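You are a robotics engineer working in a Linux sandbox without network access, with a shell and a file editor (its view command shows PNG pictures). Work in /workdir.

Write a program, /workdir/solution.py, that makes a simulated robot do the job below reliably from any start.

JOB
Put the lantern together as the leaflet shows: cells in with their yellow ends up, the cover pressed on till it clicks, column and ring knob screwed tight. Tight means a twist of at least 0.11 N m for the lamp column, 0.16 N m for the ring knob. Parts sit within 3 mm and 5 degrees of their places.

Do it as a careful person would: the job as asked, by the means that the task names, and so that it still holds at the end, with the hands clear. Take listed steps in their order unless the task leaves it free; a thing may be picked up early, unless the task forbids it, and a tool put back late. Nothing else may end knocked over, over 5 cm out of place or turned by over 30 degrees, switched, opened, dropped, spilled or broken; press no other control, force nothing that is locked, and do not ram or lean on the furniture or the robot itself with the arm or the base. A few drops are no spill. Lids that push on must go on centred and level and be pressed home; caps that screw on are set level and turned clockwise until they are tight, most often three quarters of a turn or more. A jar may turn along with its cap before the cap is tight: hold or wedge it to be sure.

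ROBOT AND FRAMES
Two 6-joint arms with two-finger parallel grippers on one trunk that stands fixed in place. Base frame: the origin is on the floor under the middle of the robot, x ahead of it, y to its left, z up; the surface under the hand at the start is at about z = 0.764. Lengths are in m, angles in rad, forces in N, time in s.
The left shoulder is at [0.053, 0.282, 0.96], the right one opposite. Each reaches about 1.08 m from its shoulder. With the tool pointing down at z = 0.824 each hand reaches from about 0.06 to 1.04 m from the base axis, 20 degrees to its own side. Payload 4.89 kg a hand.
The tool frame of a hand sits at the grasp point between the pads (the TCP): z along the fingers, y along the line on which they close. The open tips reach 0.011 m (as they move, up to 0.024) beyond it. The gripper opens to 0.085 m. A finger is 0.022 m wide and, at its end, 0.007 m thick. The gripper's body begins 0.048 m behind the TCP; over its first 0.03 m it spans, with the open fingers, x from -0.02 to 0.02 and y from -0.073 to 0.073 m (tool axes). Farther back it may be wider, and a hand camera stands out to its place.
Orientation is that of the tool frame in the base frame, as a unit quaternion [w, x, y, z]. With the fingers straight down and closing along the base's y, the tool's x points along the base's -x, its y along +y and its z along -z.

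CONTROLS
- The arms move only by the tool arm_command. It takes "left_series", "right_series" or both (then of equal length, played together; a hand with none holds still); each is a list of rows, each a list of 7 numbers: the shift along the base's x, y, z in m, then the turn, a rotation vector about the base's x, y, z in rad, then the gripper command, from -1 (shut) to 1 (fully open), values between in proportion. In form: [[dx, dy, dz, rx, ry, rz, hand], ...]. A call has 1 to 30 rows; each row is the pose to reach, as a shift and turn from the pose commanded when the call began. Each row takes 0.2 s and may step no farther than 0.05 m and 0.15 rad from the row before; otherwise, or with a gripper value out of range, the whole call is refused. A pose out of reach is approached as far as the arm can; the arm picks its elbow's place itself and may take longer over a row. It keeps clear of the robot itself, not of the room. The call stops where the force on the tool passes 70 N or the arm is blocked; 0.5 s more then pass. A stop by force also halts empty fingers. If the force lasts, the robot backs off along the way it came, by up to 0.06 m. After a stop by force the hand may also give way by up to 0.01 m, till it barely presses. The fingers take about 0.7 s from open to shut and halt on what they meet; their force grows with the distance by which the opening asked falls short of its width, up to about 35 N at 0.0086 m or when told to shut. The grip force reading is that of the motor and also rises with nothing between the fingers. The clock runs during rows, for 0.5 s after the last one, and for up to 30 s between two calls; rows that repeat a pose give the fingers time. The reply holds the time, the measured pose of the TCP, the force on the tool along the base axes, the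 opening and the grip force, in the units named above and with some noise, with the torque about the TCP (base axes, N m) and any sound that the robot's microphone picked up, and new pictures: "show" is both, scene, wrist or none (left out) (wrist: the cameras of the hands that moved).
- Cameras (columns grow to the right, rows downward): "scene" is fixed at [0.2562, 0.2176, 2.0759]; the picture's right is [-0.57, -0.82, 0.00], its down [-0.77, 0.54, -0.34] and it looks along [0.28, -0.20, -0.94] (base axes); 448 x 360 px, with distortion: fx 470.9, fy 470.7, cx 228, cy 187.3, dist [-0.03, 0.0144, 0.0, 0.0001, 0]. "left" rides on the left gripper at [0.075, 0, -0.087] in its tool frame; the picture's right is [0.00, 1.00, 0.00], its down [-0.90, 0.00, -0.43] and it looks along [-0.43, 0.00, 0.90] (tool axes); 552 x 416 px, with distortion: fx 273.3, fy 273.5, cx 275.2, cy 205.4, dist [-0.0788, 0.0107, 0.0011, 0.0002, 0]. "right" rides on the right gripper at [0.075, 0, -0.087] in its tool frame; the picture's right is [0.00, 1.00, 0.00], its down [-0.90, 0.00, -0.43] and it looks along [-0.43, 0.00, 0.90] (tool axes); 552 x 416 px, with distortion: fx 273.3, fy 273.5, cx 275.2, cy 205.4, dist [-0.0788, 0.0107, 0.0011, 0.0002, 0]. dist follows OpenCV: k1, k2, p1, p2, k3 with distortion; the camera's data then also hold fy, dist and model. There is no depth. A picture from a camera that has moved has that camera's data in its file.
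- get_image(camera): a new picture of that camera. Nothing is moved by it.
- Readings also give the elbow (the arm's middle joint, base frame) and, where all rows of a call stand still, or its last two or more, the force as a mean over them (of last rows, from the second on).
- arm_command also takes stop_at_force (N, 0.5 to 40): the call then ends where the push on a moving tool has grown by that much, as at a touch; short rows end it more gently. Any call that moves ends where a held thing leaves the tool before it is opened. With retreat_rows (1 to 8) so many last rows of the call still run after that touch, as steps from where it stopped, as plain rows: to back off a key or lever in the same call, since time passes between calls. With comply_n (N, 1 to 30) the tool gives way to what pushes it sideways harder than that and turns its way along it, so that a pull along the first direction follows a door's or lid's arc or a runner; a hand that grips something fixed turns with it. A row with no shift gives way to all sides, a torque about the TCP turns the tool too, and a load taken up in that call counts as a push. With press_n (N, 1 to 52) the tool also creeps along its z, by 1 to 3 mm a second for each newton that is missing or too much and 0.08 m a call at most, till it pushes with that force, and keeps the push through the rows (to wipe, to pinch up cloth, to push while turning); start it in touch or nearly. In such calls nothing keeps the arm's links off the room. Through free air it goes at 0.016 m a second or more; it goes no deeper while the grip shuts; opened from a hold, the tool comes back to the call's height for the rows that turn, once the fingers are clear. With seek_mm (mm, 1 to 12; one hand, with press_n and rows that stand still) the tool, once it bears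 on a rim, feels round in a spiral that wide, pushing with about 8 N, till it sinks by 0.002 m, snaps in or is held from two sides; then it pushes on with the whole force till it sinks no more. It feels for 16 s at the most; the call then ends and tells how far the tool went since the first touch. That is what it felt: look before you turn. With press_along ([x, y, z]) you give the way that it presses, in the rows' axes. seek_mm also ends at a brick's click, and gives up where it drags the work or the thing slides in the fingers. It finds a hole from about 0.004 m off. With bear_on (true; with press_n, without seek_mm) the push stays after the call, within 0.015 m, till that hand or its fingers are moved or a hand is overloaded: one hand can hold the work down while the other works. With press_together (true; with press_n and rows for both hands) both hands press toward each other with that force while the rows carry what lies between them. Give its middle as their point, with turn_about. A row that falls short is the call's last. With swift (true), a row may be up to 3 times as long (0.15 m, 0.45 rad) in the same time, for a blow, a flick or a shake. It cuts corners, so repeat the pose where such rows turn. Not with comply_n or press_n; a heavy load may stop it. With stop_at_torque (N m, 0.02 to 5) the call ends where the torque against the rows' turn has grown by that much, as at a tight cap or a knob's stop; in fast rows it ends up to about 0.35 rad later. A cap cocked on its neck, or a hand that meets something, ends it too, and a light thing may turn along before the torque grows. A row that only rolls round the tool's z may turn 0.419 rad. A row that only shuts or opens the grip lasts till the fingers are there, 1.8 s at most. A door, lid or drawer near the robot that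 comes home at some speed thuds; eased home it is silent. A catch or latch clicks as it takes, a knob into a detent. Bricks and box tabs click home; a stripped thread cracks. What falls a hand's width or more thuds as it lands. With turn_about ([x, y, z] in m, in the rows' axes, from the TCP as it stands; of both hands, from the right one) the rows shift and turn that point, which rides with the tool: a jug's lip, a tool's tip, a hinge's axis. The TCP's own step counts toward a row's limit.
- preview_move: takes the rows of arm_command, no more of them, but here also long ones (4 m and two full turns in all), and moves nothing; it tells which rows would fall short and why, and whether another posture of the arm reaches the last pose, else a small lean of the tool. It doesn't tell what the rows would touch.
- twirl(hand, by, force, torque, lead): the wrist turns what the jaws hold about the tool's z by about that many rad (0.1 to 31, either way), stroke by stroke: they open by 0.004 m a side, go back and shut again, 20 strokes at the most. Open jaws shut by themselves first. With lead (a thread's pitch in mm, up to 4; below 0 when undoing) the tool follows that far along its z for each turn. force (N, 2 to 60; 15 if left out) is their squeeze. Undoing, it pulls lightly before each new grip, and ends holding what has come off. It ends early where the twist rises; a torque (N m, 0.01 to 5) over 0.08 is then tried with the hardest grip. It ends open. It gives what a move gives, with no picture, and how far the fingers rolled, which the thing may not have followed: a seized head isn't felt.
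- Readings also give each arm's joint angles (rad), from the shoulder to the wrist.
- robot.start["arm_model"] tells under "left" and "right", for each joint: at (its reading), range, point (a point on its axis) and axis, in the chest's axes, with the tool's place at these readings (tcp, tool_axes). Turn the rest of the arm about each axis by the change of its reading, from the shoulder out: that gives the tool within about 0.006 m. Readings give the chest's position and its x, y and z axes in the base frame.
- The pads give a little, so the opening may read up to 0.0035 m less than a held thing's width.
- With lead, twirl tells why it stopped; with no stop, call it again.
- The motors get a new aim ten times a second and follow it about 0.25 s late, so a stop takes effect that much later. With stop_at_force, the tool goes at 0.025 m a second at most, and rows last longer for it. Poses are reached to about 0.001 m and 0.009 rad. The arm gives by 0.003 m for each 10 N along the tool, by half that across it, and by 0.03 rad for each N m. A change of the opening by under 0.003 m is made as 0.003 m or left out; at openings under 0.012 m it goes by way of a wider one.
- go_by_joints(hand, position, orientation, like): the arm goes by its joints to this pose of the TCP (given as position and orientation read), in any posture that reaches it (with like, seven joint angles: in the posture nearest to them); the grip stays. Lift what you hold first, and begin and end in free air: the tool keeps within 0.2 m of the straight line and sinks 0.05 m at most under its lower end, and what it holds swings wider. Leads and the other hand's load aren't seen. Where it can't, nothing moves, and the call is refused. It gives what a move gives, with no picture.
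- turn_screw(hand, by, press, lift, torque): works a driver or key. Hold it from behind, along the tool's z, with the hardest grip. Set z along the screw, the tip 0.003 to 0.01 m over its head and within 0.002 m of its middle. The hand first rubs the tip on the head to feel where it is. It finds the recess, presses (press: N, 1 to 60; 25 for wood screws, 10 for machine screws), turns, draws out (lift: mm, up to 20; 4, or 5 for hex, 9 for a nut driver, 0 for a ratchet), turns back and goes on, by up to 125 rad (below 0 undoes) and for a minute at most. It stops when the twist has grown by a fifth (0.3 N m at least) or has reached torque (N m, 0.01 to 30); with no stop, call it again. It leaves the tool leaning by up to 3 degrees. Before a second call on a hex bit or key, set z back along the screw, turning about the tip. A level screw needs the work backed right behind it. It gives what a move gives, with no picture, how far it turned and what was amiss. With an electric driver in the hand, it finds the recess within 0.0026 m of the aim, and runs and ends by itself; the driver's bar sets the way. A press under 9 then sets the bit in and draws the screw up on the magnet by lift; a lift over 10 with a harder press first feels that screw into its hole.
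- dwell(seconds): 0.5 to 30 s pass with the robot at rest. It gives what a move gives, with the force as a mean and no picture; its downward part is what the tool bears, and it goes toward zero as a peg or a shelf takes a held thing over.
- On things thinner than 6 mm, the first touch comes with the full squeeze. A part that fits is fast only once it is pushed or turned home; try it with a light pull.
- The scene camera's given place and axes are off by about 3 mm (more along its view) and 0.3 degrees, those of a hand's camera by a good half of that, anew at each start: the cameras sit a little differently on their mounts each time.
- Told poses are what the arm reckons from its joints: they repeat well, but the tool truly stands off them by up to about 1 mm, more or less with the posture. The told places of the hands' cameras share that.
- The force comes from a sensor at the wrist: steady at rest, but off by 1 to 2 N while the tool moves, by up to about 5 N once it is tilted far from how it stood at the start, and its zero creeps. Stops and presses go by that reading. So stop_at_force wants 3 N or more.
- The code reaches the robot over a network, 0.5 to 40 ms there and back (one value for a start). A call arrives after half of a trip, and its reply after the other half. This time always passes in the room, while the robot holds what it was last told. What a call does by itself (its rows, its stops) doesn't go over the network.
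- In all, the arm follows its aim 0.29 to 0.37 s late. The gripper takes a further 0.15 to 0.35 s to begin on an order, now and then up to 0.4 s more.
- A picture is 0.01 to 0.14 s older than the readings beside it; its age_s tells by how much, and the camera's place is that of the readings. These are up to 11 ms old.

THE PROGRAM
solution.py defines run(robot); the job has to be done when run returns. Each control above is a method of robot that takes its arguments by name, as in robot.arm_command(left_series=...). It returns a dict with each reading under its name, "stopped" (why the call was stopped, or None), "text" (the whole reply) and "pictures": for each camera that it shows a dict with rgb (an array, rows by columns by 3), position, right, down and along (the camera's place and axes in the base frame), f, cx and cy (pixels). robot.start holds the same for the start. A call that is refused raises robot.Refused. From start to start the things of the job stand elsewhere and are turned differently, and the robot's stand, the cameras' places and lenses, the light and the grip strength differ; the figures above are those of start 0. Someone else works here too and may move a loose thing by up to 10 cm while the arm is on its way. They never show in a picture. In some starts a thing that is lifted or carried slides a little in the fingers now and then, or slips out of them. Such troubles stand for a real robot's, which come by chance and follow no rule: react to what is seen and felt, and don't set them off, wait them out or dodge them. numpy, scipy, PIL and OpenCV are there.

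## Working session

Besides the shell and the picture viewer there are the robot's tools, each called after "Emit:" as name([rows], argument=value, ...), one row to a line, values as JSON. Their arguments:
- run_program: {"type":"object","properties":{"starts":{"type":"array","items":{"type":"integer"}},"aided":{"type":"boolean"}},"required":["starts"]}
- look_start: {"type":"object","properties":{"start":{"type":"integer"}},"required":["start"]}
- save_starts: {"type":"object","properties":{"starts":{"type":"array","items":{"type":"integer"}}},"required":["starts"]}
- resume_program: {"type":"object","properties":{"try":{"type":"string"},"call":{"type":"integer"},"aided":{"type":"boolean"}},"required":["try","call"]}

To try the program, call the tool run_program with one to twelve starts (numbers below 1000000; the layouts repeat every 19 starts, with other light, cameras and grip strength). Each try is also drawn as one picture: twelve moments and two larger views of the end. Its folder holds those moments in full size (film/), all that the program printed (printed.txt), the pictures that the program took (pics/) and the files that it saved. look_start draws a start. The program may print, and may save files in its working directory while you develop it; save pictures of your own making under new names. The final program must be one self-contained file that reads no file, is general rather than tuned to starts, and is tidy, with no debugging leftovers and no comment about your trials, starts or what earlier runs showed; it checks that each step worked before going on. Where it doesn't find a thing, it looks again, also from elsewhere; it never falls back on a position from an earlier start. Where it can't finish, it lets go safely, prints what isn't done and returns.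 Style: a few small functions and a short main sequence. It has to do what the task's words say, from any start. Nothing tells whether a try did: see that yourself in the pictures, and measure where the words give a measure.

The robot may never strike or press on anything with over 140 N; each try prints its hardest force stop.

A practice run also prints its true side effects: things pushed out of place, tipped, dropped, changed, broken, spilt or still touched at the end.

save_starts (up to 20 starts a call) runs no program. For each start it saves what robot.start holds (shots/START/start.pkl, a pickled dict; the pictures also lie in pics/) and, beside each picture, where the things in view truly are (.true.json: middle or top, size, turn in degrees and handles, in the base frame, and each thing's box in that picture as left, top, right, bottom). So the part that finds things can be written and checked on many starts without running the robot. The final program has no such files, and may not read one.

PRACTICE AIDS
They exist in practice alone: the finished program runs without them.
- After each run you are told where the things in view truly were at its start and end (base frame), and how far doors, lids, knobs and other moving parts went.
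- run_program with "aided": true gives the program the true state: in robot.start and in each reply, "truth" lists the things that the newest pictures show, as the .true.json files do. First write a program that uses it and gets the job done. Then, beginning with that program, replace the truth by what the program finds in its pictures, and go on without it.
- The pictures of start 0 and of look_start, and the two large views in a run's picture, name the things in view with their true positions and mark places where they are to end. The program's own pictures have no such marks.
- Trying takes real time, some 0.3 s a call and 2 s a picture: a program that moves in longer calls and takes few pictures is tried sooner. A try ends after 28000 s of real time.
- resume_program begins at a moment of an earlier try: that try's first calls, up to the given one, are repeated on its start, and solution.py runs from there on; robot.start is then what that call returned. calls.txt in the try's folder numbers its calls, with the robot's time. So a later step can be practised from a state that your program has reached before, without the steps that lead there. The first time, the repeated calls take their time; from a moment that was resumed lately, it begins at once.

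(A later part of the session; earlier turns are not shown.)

```bash
cd /workdir && cat > dev/ends.py <<'EOF'
# contact sheet: the filled base and the last picture of each try
import sys,glob,cv2,numpy as np
from PIL import Image
def crop(im,c,h): return cv2.resize(cv2.getRectSubPix(im,(2*h,2*h),(float(c[0]),float(c[1]))),(200,200),interpolation=cv2.INTER_AREA)[::-1,::-1].copy()
def masks(im):
    l=np.log(cv2.GaussianBlur(im.astype(np.float32),(0,0),1)+8); r,b=l[...,0]-l[...,1],l[...,2]-l[...,1]
    return r>.75,(b<-.7)&(r<.4)
A=[];B=[]
for run in sorted(glob.glob(f'/workdir/runs/{sys.argv[1]}*')):
    fs=[f for f in sorted(glob.glob(run+'/pics/*.png')) if '/000_' not in f]; best=(-1,None)
    for k,f in enumerate(fs):
        im=np.array(Image.open(f).convert('RGB')); red,yel=masks(im)
        n,lab,st,cs=cv2.connectedComponentsWithStats(cv2.morphologyEx(red.astype(np.uint8),cv2.MORPH_CLOSE,np.ones((9,9))))
        if n<2: continue
        j=1+st[1:,4].argmax(); x,y,w,h,_=st[j]
        m,_,s2,c2=cv2.connectedComponentsWithStats(yel.astype(np.uint8))
        inside=[i for i in range(1,m) if s2[i,4]>40 and x<c2[i,0]<x+w and y-20<c2[i,1]<y+h+20]
        if len(inside)==3 and w>110: best=max(best,(1000-k,crop(im,c2[inside].mean(0),int(w*.6))),key=lambda t:t[0])
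    a=best[1] if best[1] is not None else np.zeros((200,200,3),np.uint8)
    b=crop(im,(276,215),150)
    cv2.putText(a,run.split('start')[1],(3,16),0,.6,(255,255,255),2); A.append(a); B.append(b)
rows=[]
for i in range(0,len(A),6):
    for X in (A,B): r=X[i:i+6]; rows.append(np.hstack(r+[r[0]*0]*(6-len(r))))
Image.fromarray(np.vstack(rows)).save('/workdir/tmp/a.png')
EOF
python dev/ends.py 036
```

```text
(no output)
```

View /workdir/tmp/a.png

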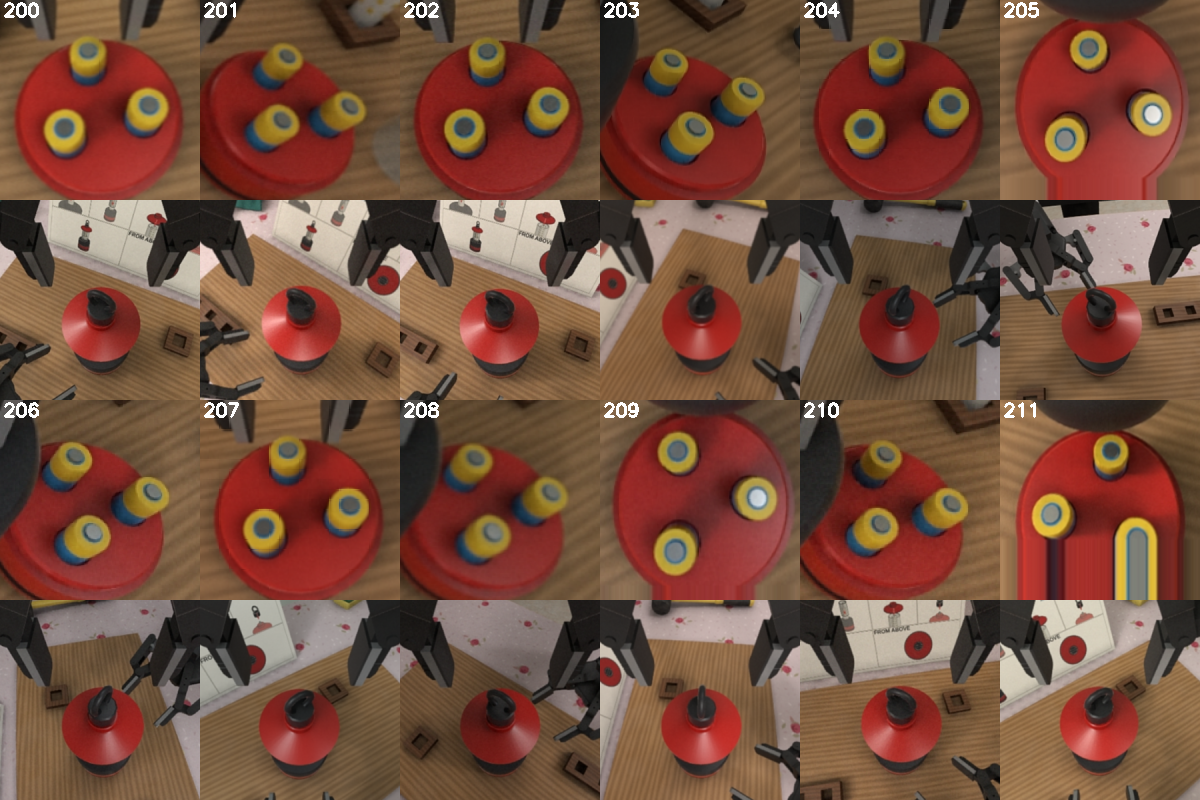

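```bash
cd /workdir && md5sum solution.py
```

```text
f8e0b203811a65a47ce6acf3b78befba  solution.py
```

Emit:
run_program(starts=[212,213,214,215,216,217,218,231,232,233,234,235])

```text
start 212: the program ran to its end; ended at 783 s after 387 calls; force stops 0; side effects: none; picture: runs/037_start212/film.png
truly, at the start (base frame, m): rechargeable cell middle [0.755, 0.366, 0.773], turned -180.0 degrees; rechargeable cell middle [0.624, 0.133, 0.804], turned -45.0 degrees; rechargeable cell middle [0.626, 0.094, 0.804], turned -14.0 degrees; reflector cone middle [0.73, -0.079, 0.781], turned 85.0 degrees; lantern globe middle [0.61, -0.154, 0.819], turned 28.0 degrees; lantern hood middle [0.654, -0.282, 0.785], turned -28.0 degrees; battery cover middle [0.803, 0.22, 0.802], turned -90.0 degrees; lamp column middle [0.813, -0.12, 0.829], turned -90.0 degrees; ring knob middle [0.881, 0.242, 0.786], turned 2.0 degrees; lantern base middle [0.733, 0.02, 0.796], turned -90.0 degrees; lantern parts board middle [0.743, 0.02, 0.776], turned -90.0 degrees
truly, at the end (base frame, m): reflector cone middle [0.735, 0.02, 0.87], turned -37.0 degrees; lantern globe middle [0.735, 0.02, 0.897], turned 45.0 degrees; lantern hood middle [0.735, 0.02, 0.951], turned 2.0 degrees; battery cover middle [0.735, 0.02, 0.843], turned -101.0 degrees; lamp column middle [0.735, 0.02, 0.919], turned -73.0 degrees; ring knob middle [0.735, 0.02, 0.986], turned 56.0 degrees; yellow t-shirt middle [0.462, -0.75, 0.786], its own corners (two of the hem, then the upper outer ends) [[0.411, -0.773, 0.767], [0.466, -0.744, 0.766], [0.494, -0.812, 0.765], [0.418, -0.635, 0.765]], the middle of its top edge [0.507, -0.715, 0.766], 22% lying open
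truly, parts that move: right tool box catch turns from 0 (shut) to 100 (open) degrees: 0 at the start, 0 to 0 on the way, 0 at the end; tool box lid turns from 0 (shut) to 105 (open) degrees: -0 at the start, -0 to -0 on the way, -0 at the end; left tool box catch turns from 0 (shut) to 100 (open) degrees: 0 at the start, 0 to 0 on the way, 0 at the end
Trouble with the cover: the cover is no longer where it was.
The lantern is together.

start 213: the program ran to its end; ended at 683 s after 323 calls; force stops 0; side effects: none; picture: runs/037_start213/film.png
truly, at the start (base frame, m): rechargeable cell middle [0.643, -0.108, 0.804], turned -17.0 degrees; rechargeable cell middle [0.613, -0.063, 0.804], turned 81.0 degrees; rechargeable cell middle [0.607, 0.027, 0.804], turned -74.0 degrees; reflector cone middle [0.722, -0.156, 0.781], turned 13.0 degrees; lantern globe middle [0.781, -0.268, 0.819], turned 46.0 degrees; lantern hood middle [0.593, -0.27, 0.785], turned -109.0 degrees; battery cover middle [0.842, 0.199, 0.802], turned -158.0 degrees; lamp column middle [0.813, -0.17, 0.829], turned -90.0 degrees; ring knob middle [0.858, -0.112, 0.786], turned 73.0 degrees; lantern base middle [0.733, -0.03, 0.796], turned -90.0 degrees
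truly, at the end (base frame, m): reflector cone middle [0.735, -0.031, 0.87], turned -1.0 degrees; lantern globe middle [0.735, -0.031, 0.897], turned 60.0 degrees; lantern hood middle [0.734, -0.031, 0.951], turned -95.0 degrees; battery cover middle [0.734, -0.031, 0.843], turned -177.0 degrees; lamp column middle [0.734, -0.031, 0.919], turned -89.0 degrees; ring knob middle [0.734, -0.031, 0.986], turned 87.0 degrees
truly, parts that move: right tool box catch turns from 0 (shut) to 100 (open) degrees: 0 at the start, 0 to 0 on the way, 0 at the end; left tool box catch turns from 0 (shut) to 100 (open) degrees: 0 at the start, 0 to 0 on the way, 0 at the end
The lantern is together.

start 214: the program ran to its end; ended at 758 s after 369 calls; force stops 0; side effects: none; picture: runs/037_start214/film.png
truly, at the start (base frame, m): rechargeable cell middle [0.72, 0.368, 0.804], turned -77.0 degrees; rechargeable cell middle [0.558, 0.054, 0.804], turned 32.0 degrees; rechargeable cell middle [0.52, 0.02, 0.804], turned -162.0 degrees; reflector cone middle [0.521, -0.046, 0.781], turned -12.0 degrees; lantern globe middle [0.68, -0.134, 0.819], turned 76.0 degrees; lantern hood middle [0.498, -0.195, 0.785], turned -91.0 degrees; battery cover middle [0.739, 0.215, 0.802], turned 142.0 degrees; lamp column middle [0.713, -0.07, 0.829], turned -90.0 degrees; ring knob middle [0.795, 0.085, 0.786], turned 178.0 degrees; lantern base middle [0.633, 0.07, 0.796], turned -90.0 degrees; lantern parts board middle [0.643, 0.07, 0.776], turned -90.0 degrees; rubber mallet middle [0.66, -0.4, 0.793], turned 6.0 degrees
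truly, at the end (base frame, m): reflector cone middle [0.634, 0.07, 0.87], turned -35.0 degrees; lantern globe middle [0.634, 0.07, 0.897], turned 97.0 degrees; lantern hood middle [0.634, 0.07, 0.951], turned -78.0 degrees; battery cover middle [0.634, 0.07, 0.843], turned 131.0 degrees; ring knob middle [0.634, 0.07, 0.986], turned -79.0 degrees; right tool box catch middle [0.638, -0.577, 0.896], turned to 0.0 degrees (shut 0.0, open 100.0); yellow t-shirt middle [0.362, -0.7, 0.786], its own corners (two of the hem, then the upper outer ends) [[0.311, -0.723, 0.767], [0.366, -0.694, 0.766], [0.394, -0.762, 0.765], [0.318, -0.585, 0.765]], the middle of its top edge [0.407, -0.665, 0.766], 22% lying open; tool box lid middle [0.75, -0.687, 0.93], turned to -0.0 degrees (shut 0.0, open 105.0)
truly, parts that move: right tool box catch turns from 0 (shut) to 100 (open) degrees: 0 at the start, 0 to 0 on the way, 0 at the end; tool box lid turns from 0 (shut) to 105 (open) degrees: -0 at the start, -0 to -0 on the way, -0 at the end; left tool box catch turns from 0 (shut) to 100 (open) degrees: 0 at the start, 0 to 0 on the way, 0 at the end
Trouble with the cell: the cell slipped out of the fingers.
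The lantern is together.

start 215: the program ran to its end; ended at 648 s after 309 calls; force stops 0; side effects: none; picture: runs/037_start215/film.png
truly, at the start (base frame, m): rechargeable cell middle [0.801, 0.249, 0.804], turned -39.0 degrees; rechargeable cell middle [0.622, -0.004, 0.804], turned -54.0 degrees; rechargeable cell middle [0.58, 0.141, 0.804], turned 5.0 degrees; reflector cone middle [0.705, -0.133, 0.781], turned -51.0 degrees; lantern globe middle [0.855, -0.313, 0.819], turned -24.0 degrees; lantern hood middle [0.718, -0.29, 0.785], turned 103.0 degrees; battery cover middle [0.781, 0.144, 0.802], turned -97.0 degrees; lamp column middle [0.813, -0.17, 0.829], turned -90.0 degrees; ring knob middle [0.873, 0.144, 0.786], turned -157.0 degrees; lantern base middle [0.733, -0.03, 0.796], turned -90.0 degrees; lantern parts board middle [0.743, -0.03, 0.776], turned -90.0 degrees
truly, at the end (base frame, m): reflector cone middle [0.736, -0.03, 0.87], turned -65.0 degrees; lantern globe middle [0.736, -0.03, 0.897], turned -11.0 degrees; lantern hood middle [0.735, -0.03, 0.951], turned 118.0 degrees; battery cover middle [0.735, -0.031, 0.843], turned -116.0 degrees; lamp column middle [0.735, -0.031, 0.919], turned -92.0 degrees; ring knob middle [0.735, -0.031, 0.986], turned -106.0 degrees; right tool box catch middle [0.738, -0.677, 0.896], turned to 0.0 degrees (shut 0.0, open 100.0)
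truly, parts that move: right tool box catch turns from 0 (shut) to 100 (open) degrees: 0 at the start, 0 to 0 on the way, 0 at the end; spray bottle trigger turns from 0 (shut) to 20 (open) degrees: -0 at the start, -0 to -0 on the way, -0 at the end; left tool box catch turns from 0 (shut) to 100 (open) degrees: 0 at the start, 0 to 0 on the way, 0 at the end
The lantern is together.

start 216: the program ran to its end; ended at 864 s after 419 calls; force stops 0; side effects: none; picture: runs/037_start216/film.png
truly, at the start (base frame, m): rechargeable cell middle [0.796, 0.364, 0.773], turned 0.0 degrees; rechargeable cell middle [0.681, 0.163, 0.804], turned 51.0 degrees; rechargeable cell middle [0.647, 0.201, 0.804], turned 20.0 degrees; reflector cone middle [0.691, -0.099, 0.781], turned -70.0 degrees; lantern globe middle [0.849, -0.198, 0.819], turned -56.0 degrees; lantern hood middle [0.701, -0.203, 0.785], turned -36.0 degrees; battery cover middle [0.894, 0.269, 0.802], turned -46.0 degrees; lamp column middle [0.863, -0.12, 0.829], turned -90.0 degrees; ring knob middle [0.851, 0.161, 0.786], turned 30.0 degrees; blue cloth middle [0.95, 0.495, 0.776], its own corners [[0.905, 0.543, 0.767], [0.901, 0.534, 0.773], [0.885, 0.524, 0.773], [0.903, 0.542, 0.785]], 29% lying open; lantern base middle [0.783, 0.02, 0.796], turned -90.0 degrees; white side panel middle [0.902, 0.757, 0.871], turned -77.0 degrees
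truly, at the end (base frame, m): reflector cone middle [0.784, 0.021, 0.87], turned -84.0 degrees; lantern globe middle [0.784, 0.021, 0.897], turned -37.0 degrees; lantern hood middle [0.784, 0.021, 0.951], turned -25.0 degrees; battery cover middle [0.784, 0.021, 0.843], turned -64.0 degrees; lamp column middle [0.784, 0.021, 0.919], turned -120.0 degrees; ring knob middle [0.784, 0.021, 0.986], turned 55.0 degrees; yellow t-shirt middle [0.512, -0.75, 0.786], its own corners (two of the hem, then the upper outer ends) [[0.461, -0.773, 0.767], [0.516, -0.744, 0.766], [0.544, -0.812, 0.765], [0.468, -0.635, 0.765]], the middle of its top edge [0.557, -0.715, 0.766], 22% lying open
truly, parts that move: right tool box catch turns from 0 (shut) to 100 (open) degrees: 0 at the start, 0 to 0 on the way, 0 at the end; tool box lid turns from 0 (shut) to 105 (open) degrees: -0 at the start, -0 to -0 on the way, -0 at the end; left tool box catch turns from 0 (shut) to 100 (open) degrees: 0 at the start, 0 to 0 on the way, 0 at the end
Trouble with the knob: the knob slipped out of the fingers.
Trouble with the knob: the knob is no longer where it was.
The lantern is together.

start 217: the program ran to its end; ended at 746 s after 367 calls; force stops 0; side effects: none; picture: runs/037_start217/film.png
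truly, at the start (base frame, m): rechargeable cell middle [0.605, 0.371, 0.773], turned 0.0 degrees; rechargeable cell middle [0.483, -0.02, 0.804], turned -155.0 degrees; rechargeable cell middle [0.527, 0.21, 0.804], turned -13.0 degrees; reflector cone middle [0.573, -0.075, 0.781], turned 139.0 degrees; lantern globe middle [0.796, -0.22, 0.819], turned -123.0 degrees; lantern hood middle [0.485, -0.232, 0.785], turned 33.0 degrees; battery cover middle [0.674, 0.135, 0.802], turned 81.0 degrees; lamp column middle [0.713, -0.12, 0.829], turned -90.0 degrees; ring knob middle [0.786, 0.234, 0.786], turned -151.0 degrees; lantern base middle [0.633, 0.02, 0.796], turned -90.0 degrees; lantern parts board middle [0.643, 0.02, 0.776], turned -90.0 degrees; blue cloth middle [0.8, 0.495, 0.776], its own corners [[0.755, 0.543, 0.767], [0.751, 0.534, 0.773], [0.735, 0.524, 0.773], [0.753, 0.542, 0.785]], 29% lying open; white side panel middle [0.752, 0.757, 0.871], turned -77.0 degrees; teal cloth middle [0.935, 0.488, 0.785], its own corners [[0.965, 0.506, 0.767], [1.0, 0.426, 0.776], [0.894, 0.369, 0.769], [0.901, 0.587, 0.77]], 30% lying open
truly, at the end (base frame, m): reflector cone middle [0.634, 0.02, 0.87], turned 135.0 degrees; lantern globe middle [0.634, 0.02, 0.897], turned -102.0 degrees; lantern hood middle [0.633, 0.019, 0.951], turned 51.0 degrees; battery cover middle [0.633, 0.02, 0.843], turned 56.0 degrees; ring knob middle [0.633, 0.02, 0.986], turned 41.0 degrees; yellow t-shirt middle [0.362, -0.75, 0.786], its own corners (two of the hem, then the upper outer ends) [[0.311, -0.773, 0.767], [0.366, -0.744, 0.766], [0.394, -0.812, 0.765], [0.318, -0.635, 0.765]], the middle of its top edge [0.407, -0.715, 0.766], 22% lying open
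truly, parts that move: right tool box catch turns from 0 (shut) to 100 (open) degrees: 0 at the start, 0 to 0 on the way, 0 at the end; spray bottle trigger turns from 0 (shut) to 20 (open) degrees: -0 at the start, -0 to -0 on the way, -0 at the end; left tool box catch turns from 0 (shut) to 100 (open) degrees: 0 at the start, 0 to 0 on the way, 0 at the end; tool box lid turns from 0 (shut) to 105 (open) degrees: -0 at the start, -0 to -0 on the way, -0 at the end
The lantern is together.

start 218: the program ran to its end; ended at 676 s after 323 calls; force stops 0; side effects: none; picture: runs/037_start218/film.png
truly, at the start (base frame, m): rechargeable cell middle [0.723, 0.369, 0.804], turned -45.0 degrees; rechargeable cell middle [0.763, 0.195, 0.804], turned 24.0 degrees; rechargeable cell middle [0.634, 0.229, 0.804], turned 143.0 degrees; reflector cone middle [0.665, -0.019, 0.781], turned -50.0 degrees; lantern globe middle [0.922, -0.179, 0.819], turned 69.0 degrees; lantern hood middle [0.774, -0.106, 0.785], turned -29.0 degrees; battery cover middle [0.829, 0.308, 0.802], turned 14.0 degrees; lamp column middle [0.863, -0.07, 0.829], turned -90.0 degrees; ring knob middle [0.91, -0.009, 0.786], turned 134.0 degrees; lantern base middle [0.783, 0.07, 0.796], turned -90.0 degrees; lantern parts board middle [0.793, 0.07, 0.776], turned -90.0 degrees
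truly, at the end (base frame, m): reflector cone middle [0.783, 0.07, 0.87], turned -20.0 degrees; lantern globe middle [0.783, 0.071, 0.897], turned 98.0 degrees; lantern hood middle [0.783, 0.07, 0.951], turned -17.0 degrees; battery cover middle [0.783, 0.07, 0.843], turned -11.0 degrees; lamp column middle [0.783, 0.07, 0.919], turned -79.0 degrees; ring knob middle [0.783, 0.07, 0.986], turned 52.0 degrees; yellow t-shirt middle [0.512, -0.7, 0.786], its own corners (two of the hem, then the upper outer ends) [[0.461, -0.723, 0.767], [0.516, -0.694, 0.766], [0.544, -0.762, 0.765], [0.468, -0.585, 0.765]], the middle of its top edge [0.557, -0.665, 0.766], 22% lying open; right tool box catch middle [0.788, -0.577, 0.896], turned to 0.0 degrees (shut 0.0, open 100.0)
truly, parts that move: right tool box catch turns from 0 (shut) to 100 (open) degrees: 0 at the start, 0 to 0 on the way, 0 at the end; tool box lid turns from 0 (shut) to 105 (open) degrees: -0 at the start, -0 to -0 on the way, -0 at the end
The lantern is together.

start 231: the program ran to its end; ended at 760 s after 365 calls; force stops 0; side effects: none; picture: runs/037_start231/film.png
truly, at the start (base frame, m): rechargeable cell middle [0.755, 0.366, 0.773], turned -180.0 degrees; rechargeable cell middle [0.624, 0.133, 0.804], turned -45.0 degrees; rechargeable cell middle [0.626, 0.094, 0.804], turned -14.0 degrees; reflector cone middle [0.73, -0.079, 0.781], turned 85.0 degrees; lantern globe middle [0.61, -0.154, 0.819], turned 28.0 degrees; lantern hood middle [0.654, -0.282, 0.785], turned -28.0 degrees; battery cover middle [0.803, 0.22, 0.802], turned -90.0 degrees; lamp column middle [0.813, -0.12, 0.829], turned -90.0 degrees; ring knob middle [0.881, 0.242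, 0.786], turned 2.0 degrees; lantern base middle [0.733, 0.02, 0.796], turned -90.0 degrees; lantern parts board middle [0.743, 0.02, 0.776], turned -90.0 degrees
truly, at the end (base frame, m): reflector cone middle [0.73, 0.019, 0.87], turned -52.0 degrees; lantern globe middle [0.73, 0.019, 0.897], turned 44.0 degrees; lantern hood middle [0.731, 0.019, 0.951], turned -6.0 degrees; battery cover middle [0.73, 0.019, 0.843], turned -95.0 degrees; lamp column middle [0.73, 0.019, 0.919], turned -77.0 degrees; ring knob middle [0.73, 0.019, 0.986], turned 52.0 degrees; yellow t-shirt middle [0.462, -0.75, 0.786], its own corners (two of the hem, then the upper outer ends) [[0.411, -0.773, 0.767], [0.466, -0.744, 0.766], [0.494, -0.812, 0.765], [0.418, -0.635, 0.765]], the middle of its top edge [0.507, -0.715, 0.766], 22% lying open
truly, parts that move: right tool box catch turns from 0 (shut) to 100 (open) degrees: 0 at the start, 0 to 0 on the way, 0 at the end; left tool box catch turns from 0 (shut) to 100 (open) degrees: 0 at the start, 0 to 0 on the way, 0 at the end; tool box lid turns from 0 (shut) to 105 (open) degrees: -0 at the start, -0 to -0 on the way, -0 at the end
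The lantern is together.

start 232: the program ran to its end; ended at 860 s after 416 calls; force stops 0; side effects: none; picture: runs/037_start232/film.png
truly, at the start (base frame, m): rechargeable cell middle [0.643, -0.108, 0.804], turned -17.0 degrees; rechargeable cell middle [0.613, -0.063, 0.804], turned 81.0 degrees; rechargeable cell middle [0.607, 0.027, 0.804], turned -74.0 degrees; reflector cone middle [0.722, -0.156, 0.781], turned 13.0 degrees; lantern globe middle [0.781, -0.268, 0.819], turned 46.0 degrees; lantern hood middle [0.593, -0.27, 0.785], turned -109.0 degrees; battery cover middle [0.842, 0.199, 0.802], turned -158.0 degrees; lamp column middle [0.813, -0.17, 0.829], turned -90.0 degrees; ring knob middle [0.858, -0.112, 0.786], turned 73.0 degrees; lantern base middle [0.733, -0.03, 0.796], turned -90.0 degrees; lantern parts board middle [0.743, -0.03, 0.776], turned -90.0 degrees
truly, at the end (base frame, m): reflector cone middle [0.734, -0.028, 0.87], turned -2.0 degrees; lantern globe middle [0.733, -0.027, 0.897], turned 59.0 degrees; lantern hood middle [0.734, -0.027, 0.951], turned -93.0 degrees; battery cover middle [0.734, -0.028, 0.843], turned -179.0 degrees; lamp column middle [0.734, -0.028, 0.919], turned -88.0 degrees; ring knob middle [0.734, -0.028, 0.986], turned -92.0 degrees
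truly, parts that move: right tool box catch turns from 0 (shut) to 100 (open) degrees: 0 at the start, 0 to 0 on the way, 0 at the end; left tool box catch turns from 0 (shut) to 100 (open) degrees: 0 at the start, 0 to 0 on the way, 0 at the end; spray bottle trigger turns from 0 (shut) to 20 (open) degrees: -0 at the start, -0 to -0 on the way, -0 at the end
Trouble with the knob: the knob slipped out of the fingers.
Trouble with the knob: the fingers did not close on the knob.
The lantern is together.

start 233: the program ran to its end; ended at 702 s after 344 calls; force stops 0; side effects: none; picture: runs/037_start233/film.png
truly, at the start (base frame, m): rechargeable cell middle [0.72, 0.368, 0.804], turned -77.0 degrees; rechargeable cell middle [0.558, 0.054, 0.804], turned 32.0 degrees; rechargeable cell middle [0.52, 0.02, 0.804], turned -162.0 degrees; reflector cone middle [0.521, -0.046, 0.781], turned -12.0 degrees; lantern globe middle [0.68, -0.134, 0.819], turned 76.0 degrees; lantern hood middle [0.498, -0.195, 0.785], turned -91.0 degrees; battery cover middle [0.739, 0.215, 0.802], turned 142.0 degrees; lamp column middle [0.713, -0.07, 0.829], turned -90.0 degrees; ring knob middle [0.795, 0.085, 0.786], turned 178.0 degrees; lantern base middle [0.633, 0.07, 0.796], turned -90.0 degrees; lantern parts board middle [0.643, 0.07, 0.776], turned -90.0 degrees; blue cloth middle [0.8, 0.545, 0.776], its own corners [[0.755, 0.593, 0.767], [0.751, 0.584, 0.773], [0.735, 0.574, 0.773], [0.753, 0.592, 0.785]], 29% lying open; rubber mallet middle [0.66, -0.4, 0.793], turned 6.0 degrees
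truly, at the end (base frame, m): reflector cone middle [0.634, 0.068, 0.87], turned -43.0 degrees; lantern globe middle [0.634, 0.068, 0.897], turned 90.0 degrees; lantern hood middle [0.634, 0.068, 0.951], turned -84.0 degrees; battery cover middle [0.634, 0.068, 0.843], turned 129.0 degrees; lamp column middle [0.634, 0.068, 0.919], turned -106.0 degrees; ring knob middle [0.634, 0.068, 0.986], turned -91.0 degrees; right tool box catch middle [0.638, -0.577, 0.896], turned to 0.0 degrees (shut 0.0, open 100.0); yellow t-shirt middle [0.362, -0.7, 0.786], its own corners (two of the hem, then the upper outer ends) [[0.311, -0.723, 0.767], [0.366, -0.694, 0.766], [0.394, -0.762, 0.765], [0.318, -0.585, 0.765]], the middle of its top edge [0.407, -0.665, 0.766], 22% lying open; tool box lid middle [0.75, -0.687, 0.93], turned to -0.0 degrees (shut 0.0, open 105.0)
truly, parts that move: tool box lid turns from 0 (shut) to 105 (open) degrees: -0 at the start, -0 to -0 on the way, -0 at the end; left tool box catch turns from 0 (shut) to 100 (open) degrees: 0 at the start, 0 to 0 on the way, 0 at the end; right tool box catch turns from 0 (shut) to 100 (open) degrees: 0 at the start, 0 to 0 on the way, 0 at the end; spray bottle trigger turns from 0 (shut) to 20 (open) degrees: -0 at the start, -0 to -0 on the way, -0 at the end
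The lantern is together.

start 234: the program ran to its end; ended at 701 s after 347 calls; force stops 0; side effects: none; picture: runs/037_start234/film.png
truly, at the start (base frame, m): rechargeable cell middle [0.801, 0.249, 0.804], turned -39.0 degrees; rechargeable cell middle [0.622, -0.004, 0.804], turned -54.0 degrees; rechargeable cell middle [0.58, 0.141, 0.804], turned 5.0 degrees; reflector cone middle [0.705, -0.133, 0.781], turned -51.0 degrees; lantern globe middle [0.855, -0.313, 0.819], turned -24.0 degrees; lantern hood middle [0.718, -0.29, 0.785], turned 103.0 degrees; battery cover middle [0.781, 0.144, 0.802], turned -97.0 degrees; lamp column middle [0.813, -0.17, 0.829], turned -90.0 degrees; ring knob middle [0.873, 0.144, 0.786], turned -157.0 degrees; lantern base middle [0.733, -0.03, 0.796], turned -90.0 degrees; lantern parts board middle [0.743, -0.03, 0.776], turned -90.0 degrees; rubber mallet middle [0.76, -0.5, 0.793], turned 6.0 degrees
truly, at the end (base frame, m): reflector cone middle [0.734, -0.029, 0.87], turned -68.0 degrees; lantern globe middle [0.734, -0.029, 0.897], turned -15.0 degrees; lantern hood middle [0.734, -0.029, 0.951], turned 96.0 degrees; battery cover middle [0.734, -0.03, 0.843], turned -114.0 degrees; lamp column middle [0.734, -0.03, 0.919], turned -90.0 degrees; ring knob middle [0.734, -0.03, 0.986], turned -106.0 degrees; right tool box catch middle [0.738, -0.677, 0.896], turned to 0.0 degrees (shut 0.0, open 100.0)
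truly, parts that move: right tool box catch turns from 0 (shut) to 100 (open) degrees: 0 at the start, 0 to 0 on the way, 0 at the end; spray bottle trigger turns from 0 (shut) to 20 (open) degrees: -0 at the start, -0 to -0 on the way, -0 at the end; left tool box catch turns from 0 (shut) to 100 (open) degrees: 0 at the start, 0 to 0 on the way, 0 at the end
The lantern is together.

start 235: the program ran to its end; ended at 748 s after 383 calls; force stops 0; side effects: none; picture: runs/037_start235/film.png
truly, at the start (base frame, m): rechargeable cell middle [0.796, 0.364, 0.773], turned 0.0 degrees; rechargeable cell middle [0.681, 0.163, 0.804], turned 51.0 degrees; rechargeable cell middle [0.647, 0.201, 0.804], turned 20.0 degrees; reflector cone middle [0.691, -0.099, 0.781], turned -70.0 degrees; lantern globe middle [0.849, -0.198, 0.819], turned -56.0 degrees; lantern hood middle [0.701, -0.203, 0.785], turned -36.0 degrees; battery cover middle [0.894, 0.269, 0.802], turned -46.0 degrees; lamp column middle [0.863, -0.12, 0.829], turned -90.0 degrees; ring knob middle [0.851, 0.161, 0.786], turned 30.0 degrees; lantern base middle [0.783, 0.02, 0.796], turned -90.0 degrees
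truly, at the end (base frame, m): reflector cone middle [0.786, 0.021, 0.87], turned -86.0 degrees; lantern globe middle [0.786, 0.021, 0.897], turned -38.0 degrees; lantern hood middle [0.786, 0.021, 0.951], turned -36.0 degrees; battery cover middle [0.785, 0.021, 0.843], turned -70.0 degrees; ring knob middle [0.785, 0.021, 0.986], turned -123.0 degrees; yellow t-shirt middle [0.512, -0.75, 0.786], its own corners (two of the hem, then the upper outer ends) [[0.461, -0.773, 0.767], [0.516, -0.744, 0.766], [0.544, -0.812, 0.765], [0.468, -0.635, 0.765]], the middle of its top edge [0.557, -0.715, 0.766], 22% lying open
truly, parts that move: right tool box catch turns from 0 (shut) to 100 (open) degrees: 0 at the start, 0 to 0 on the way, 0 at the end; left tool box catch turns from 0 (shut) to 100 (open) degrees: 0 at the start, 0 to 0 on the way, 0 at the end; tool box lid turns from 0 (shut) to 105 (open) degrees: -0 at the start, -0 to -0 on the way, -0 at the end
The lantern is together.
```

```bash
cd /workdir
python dev/ends.py 037
```

```text
(no output)
```

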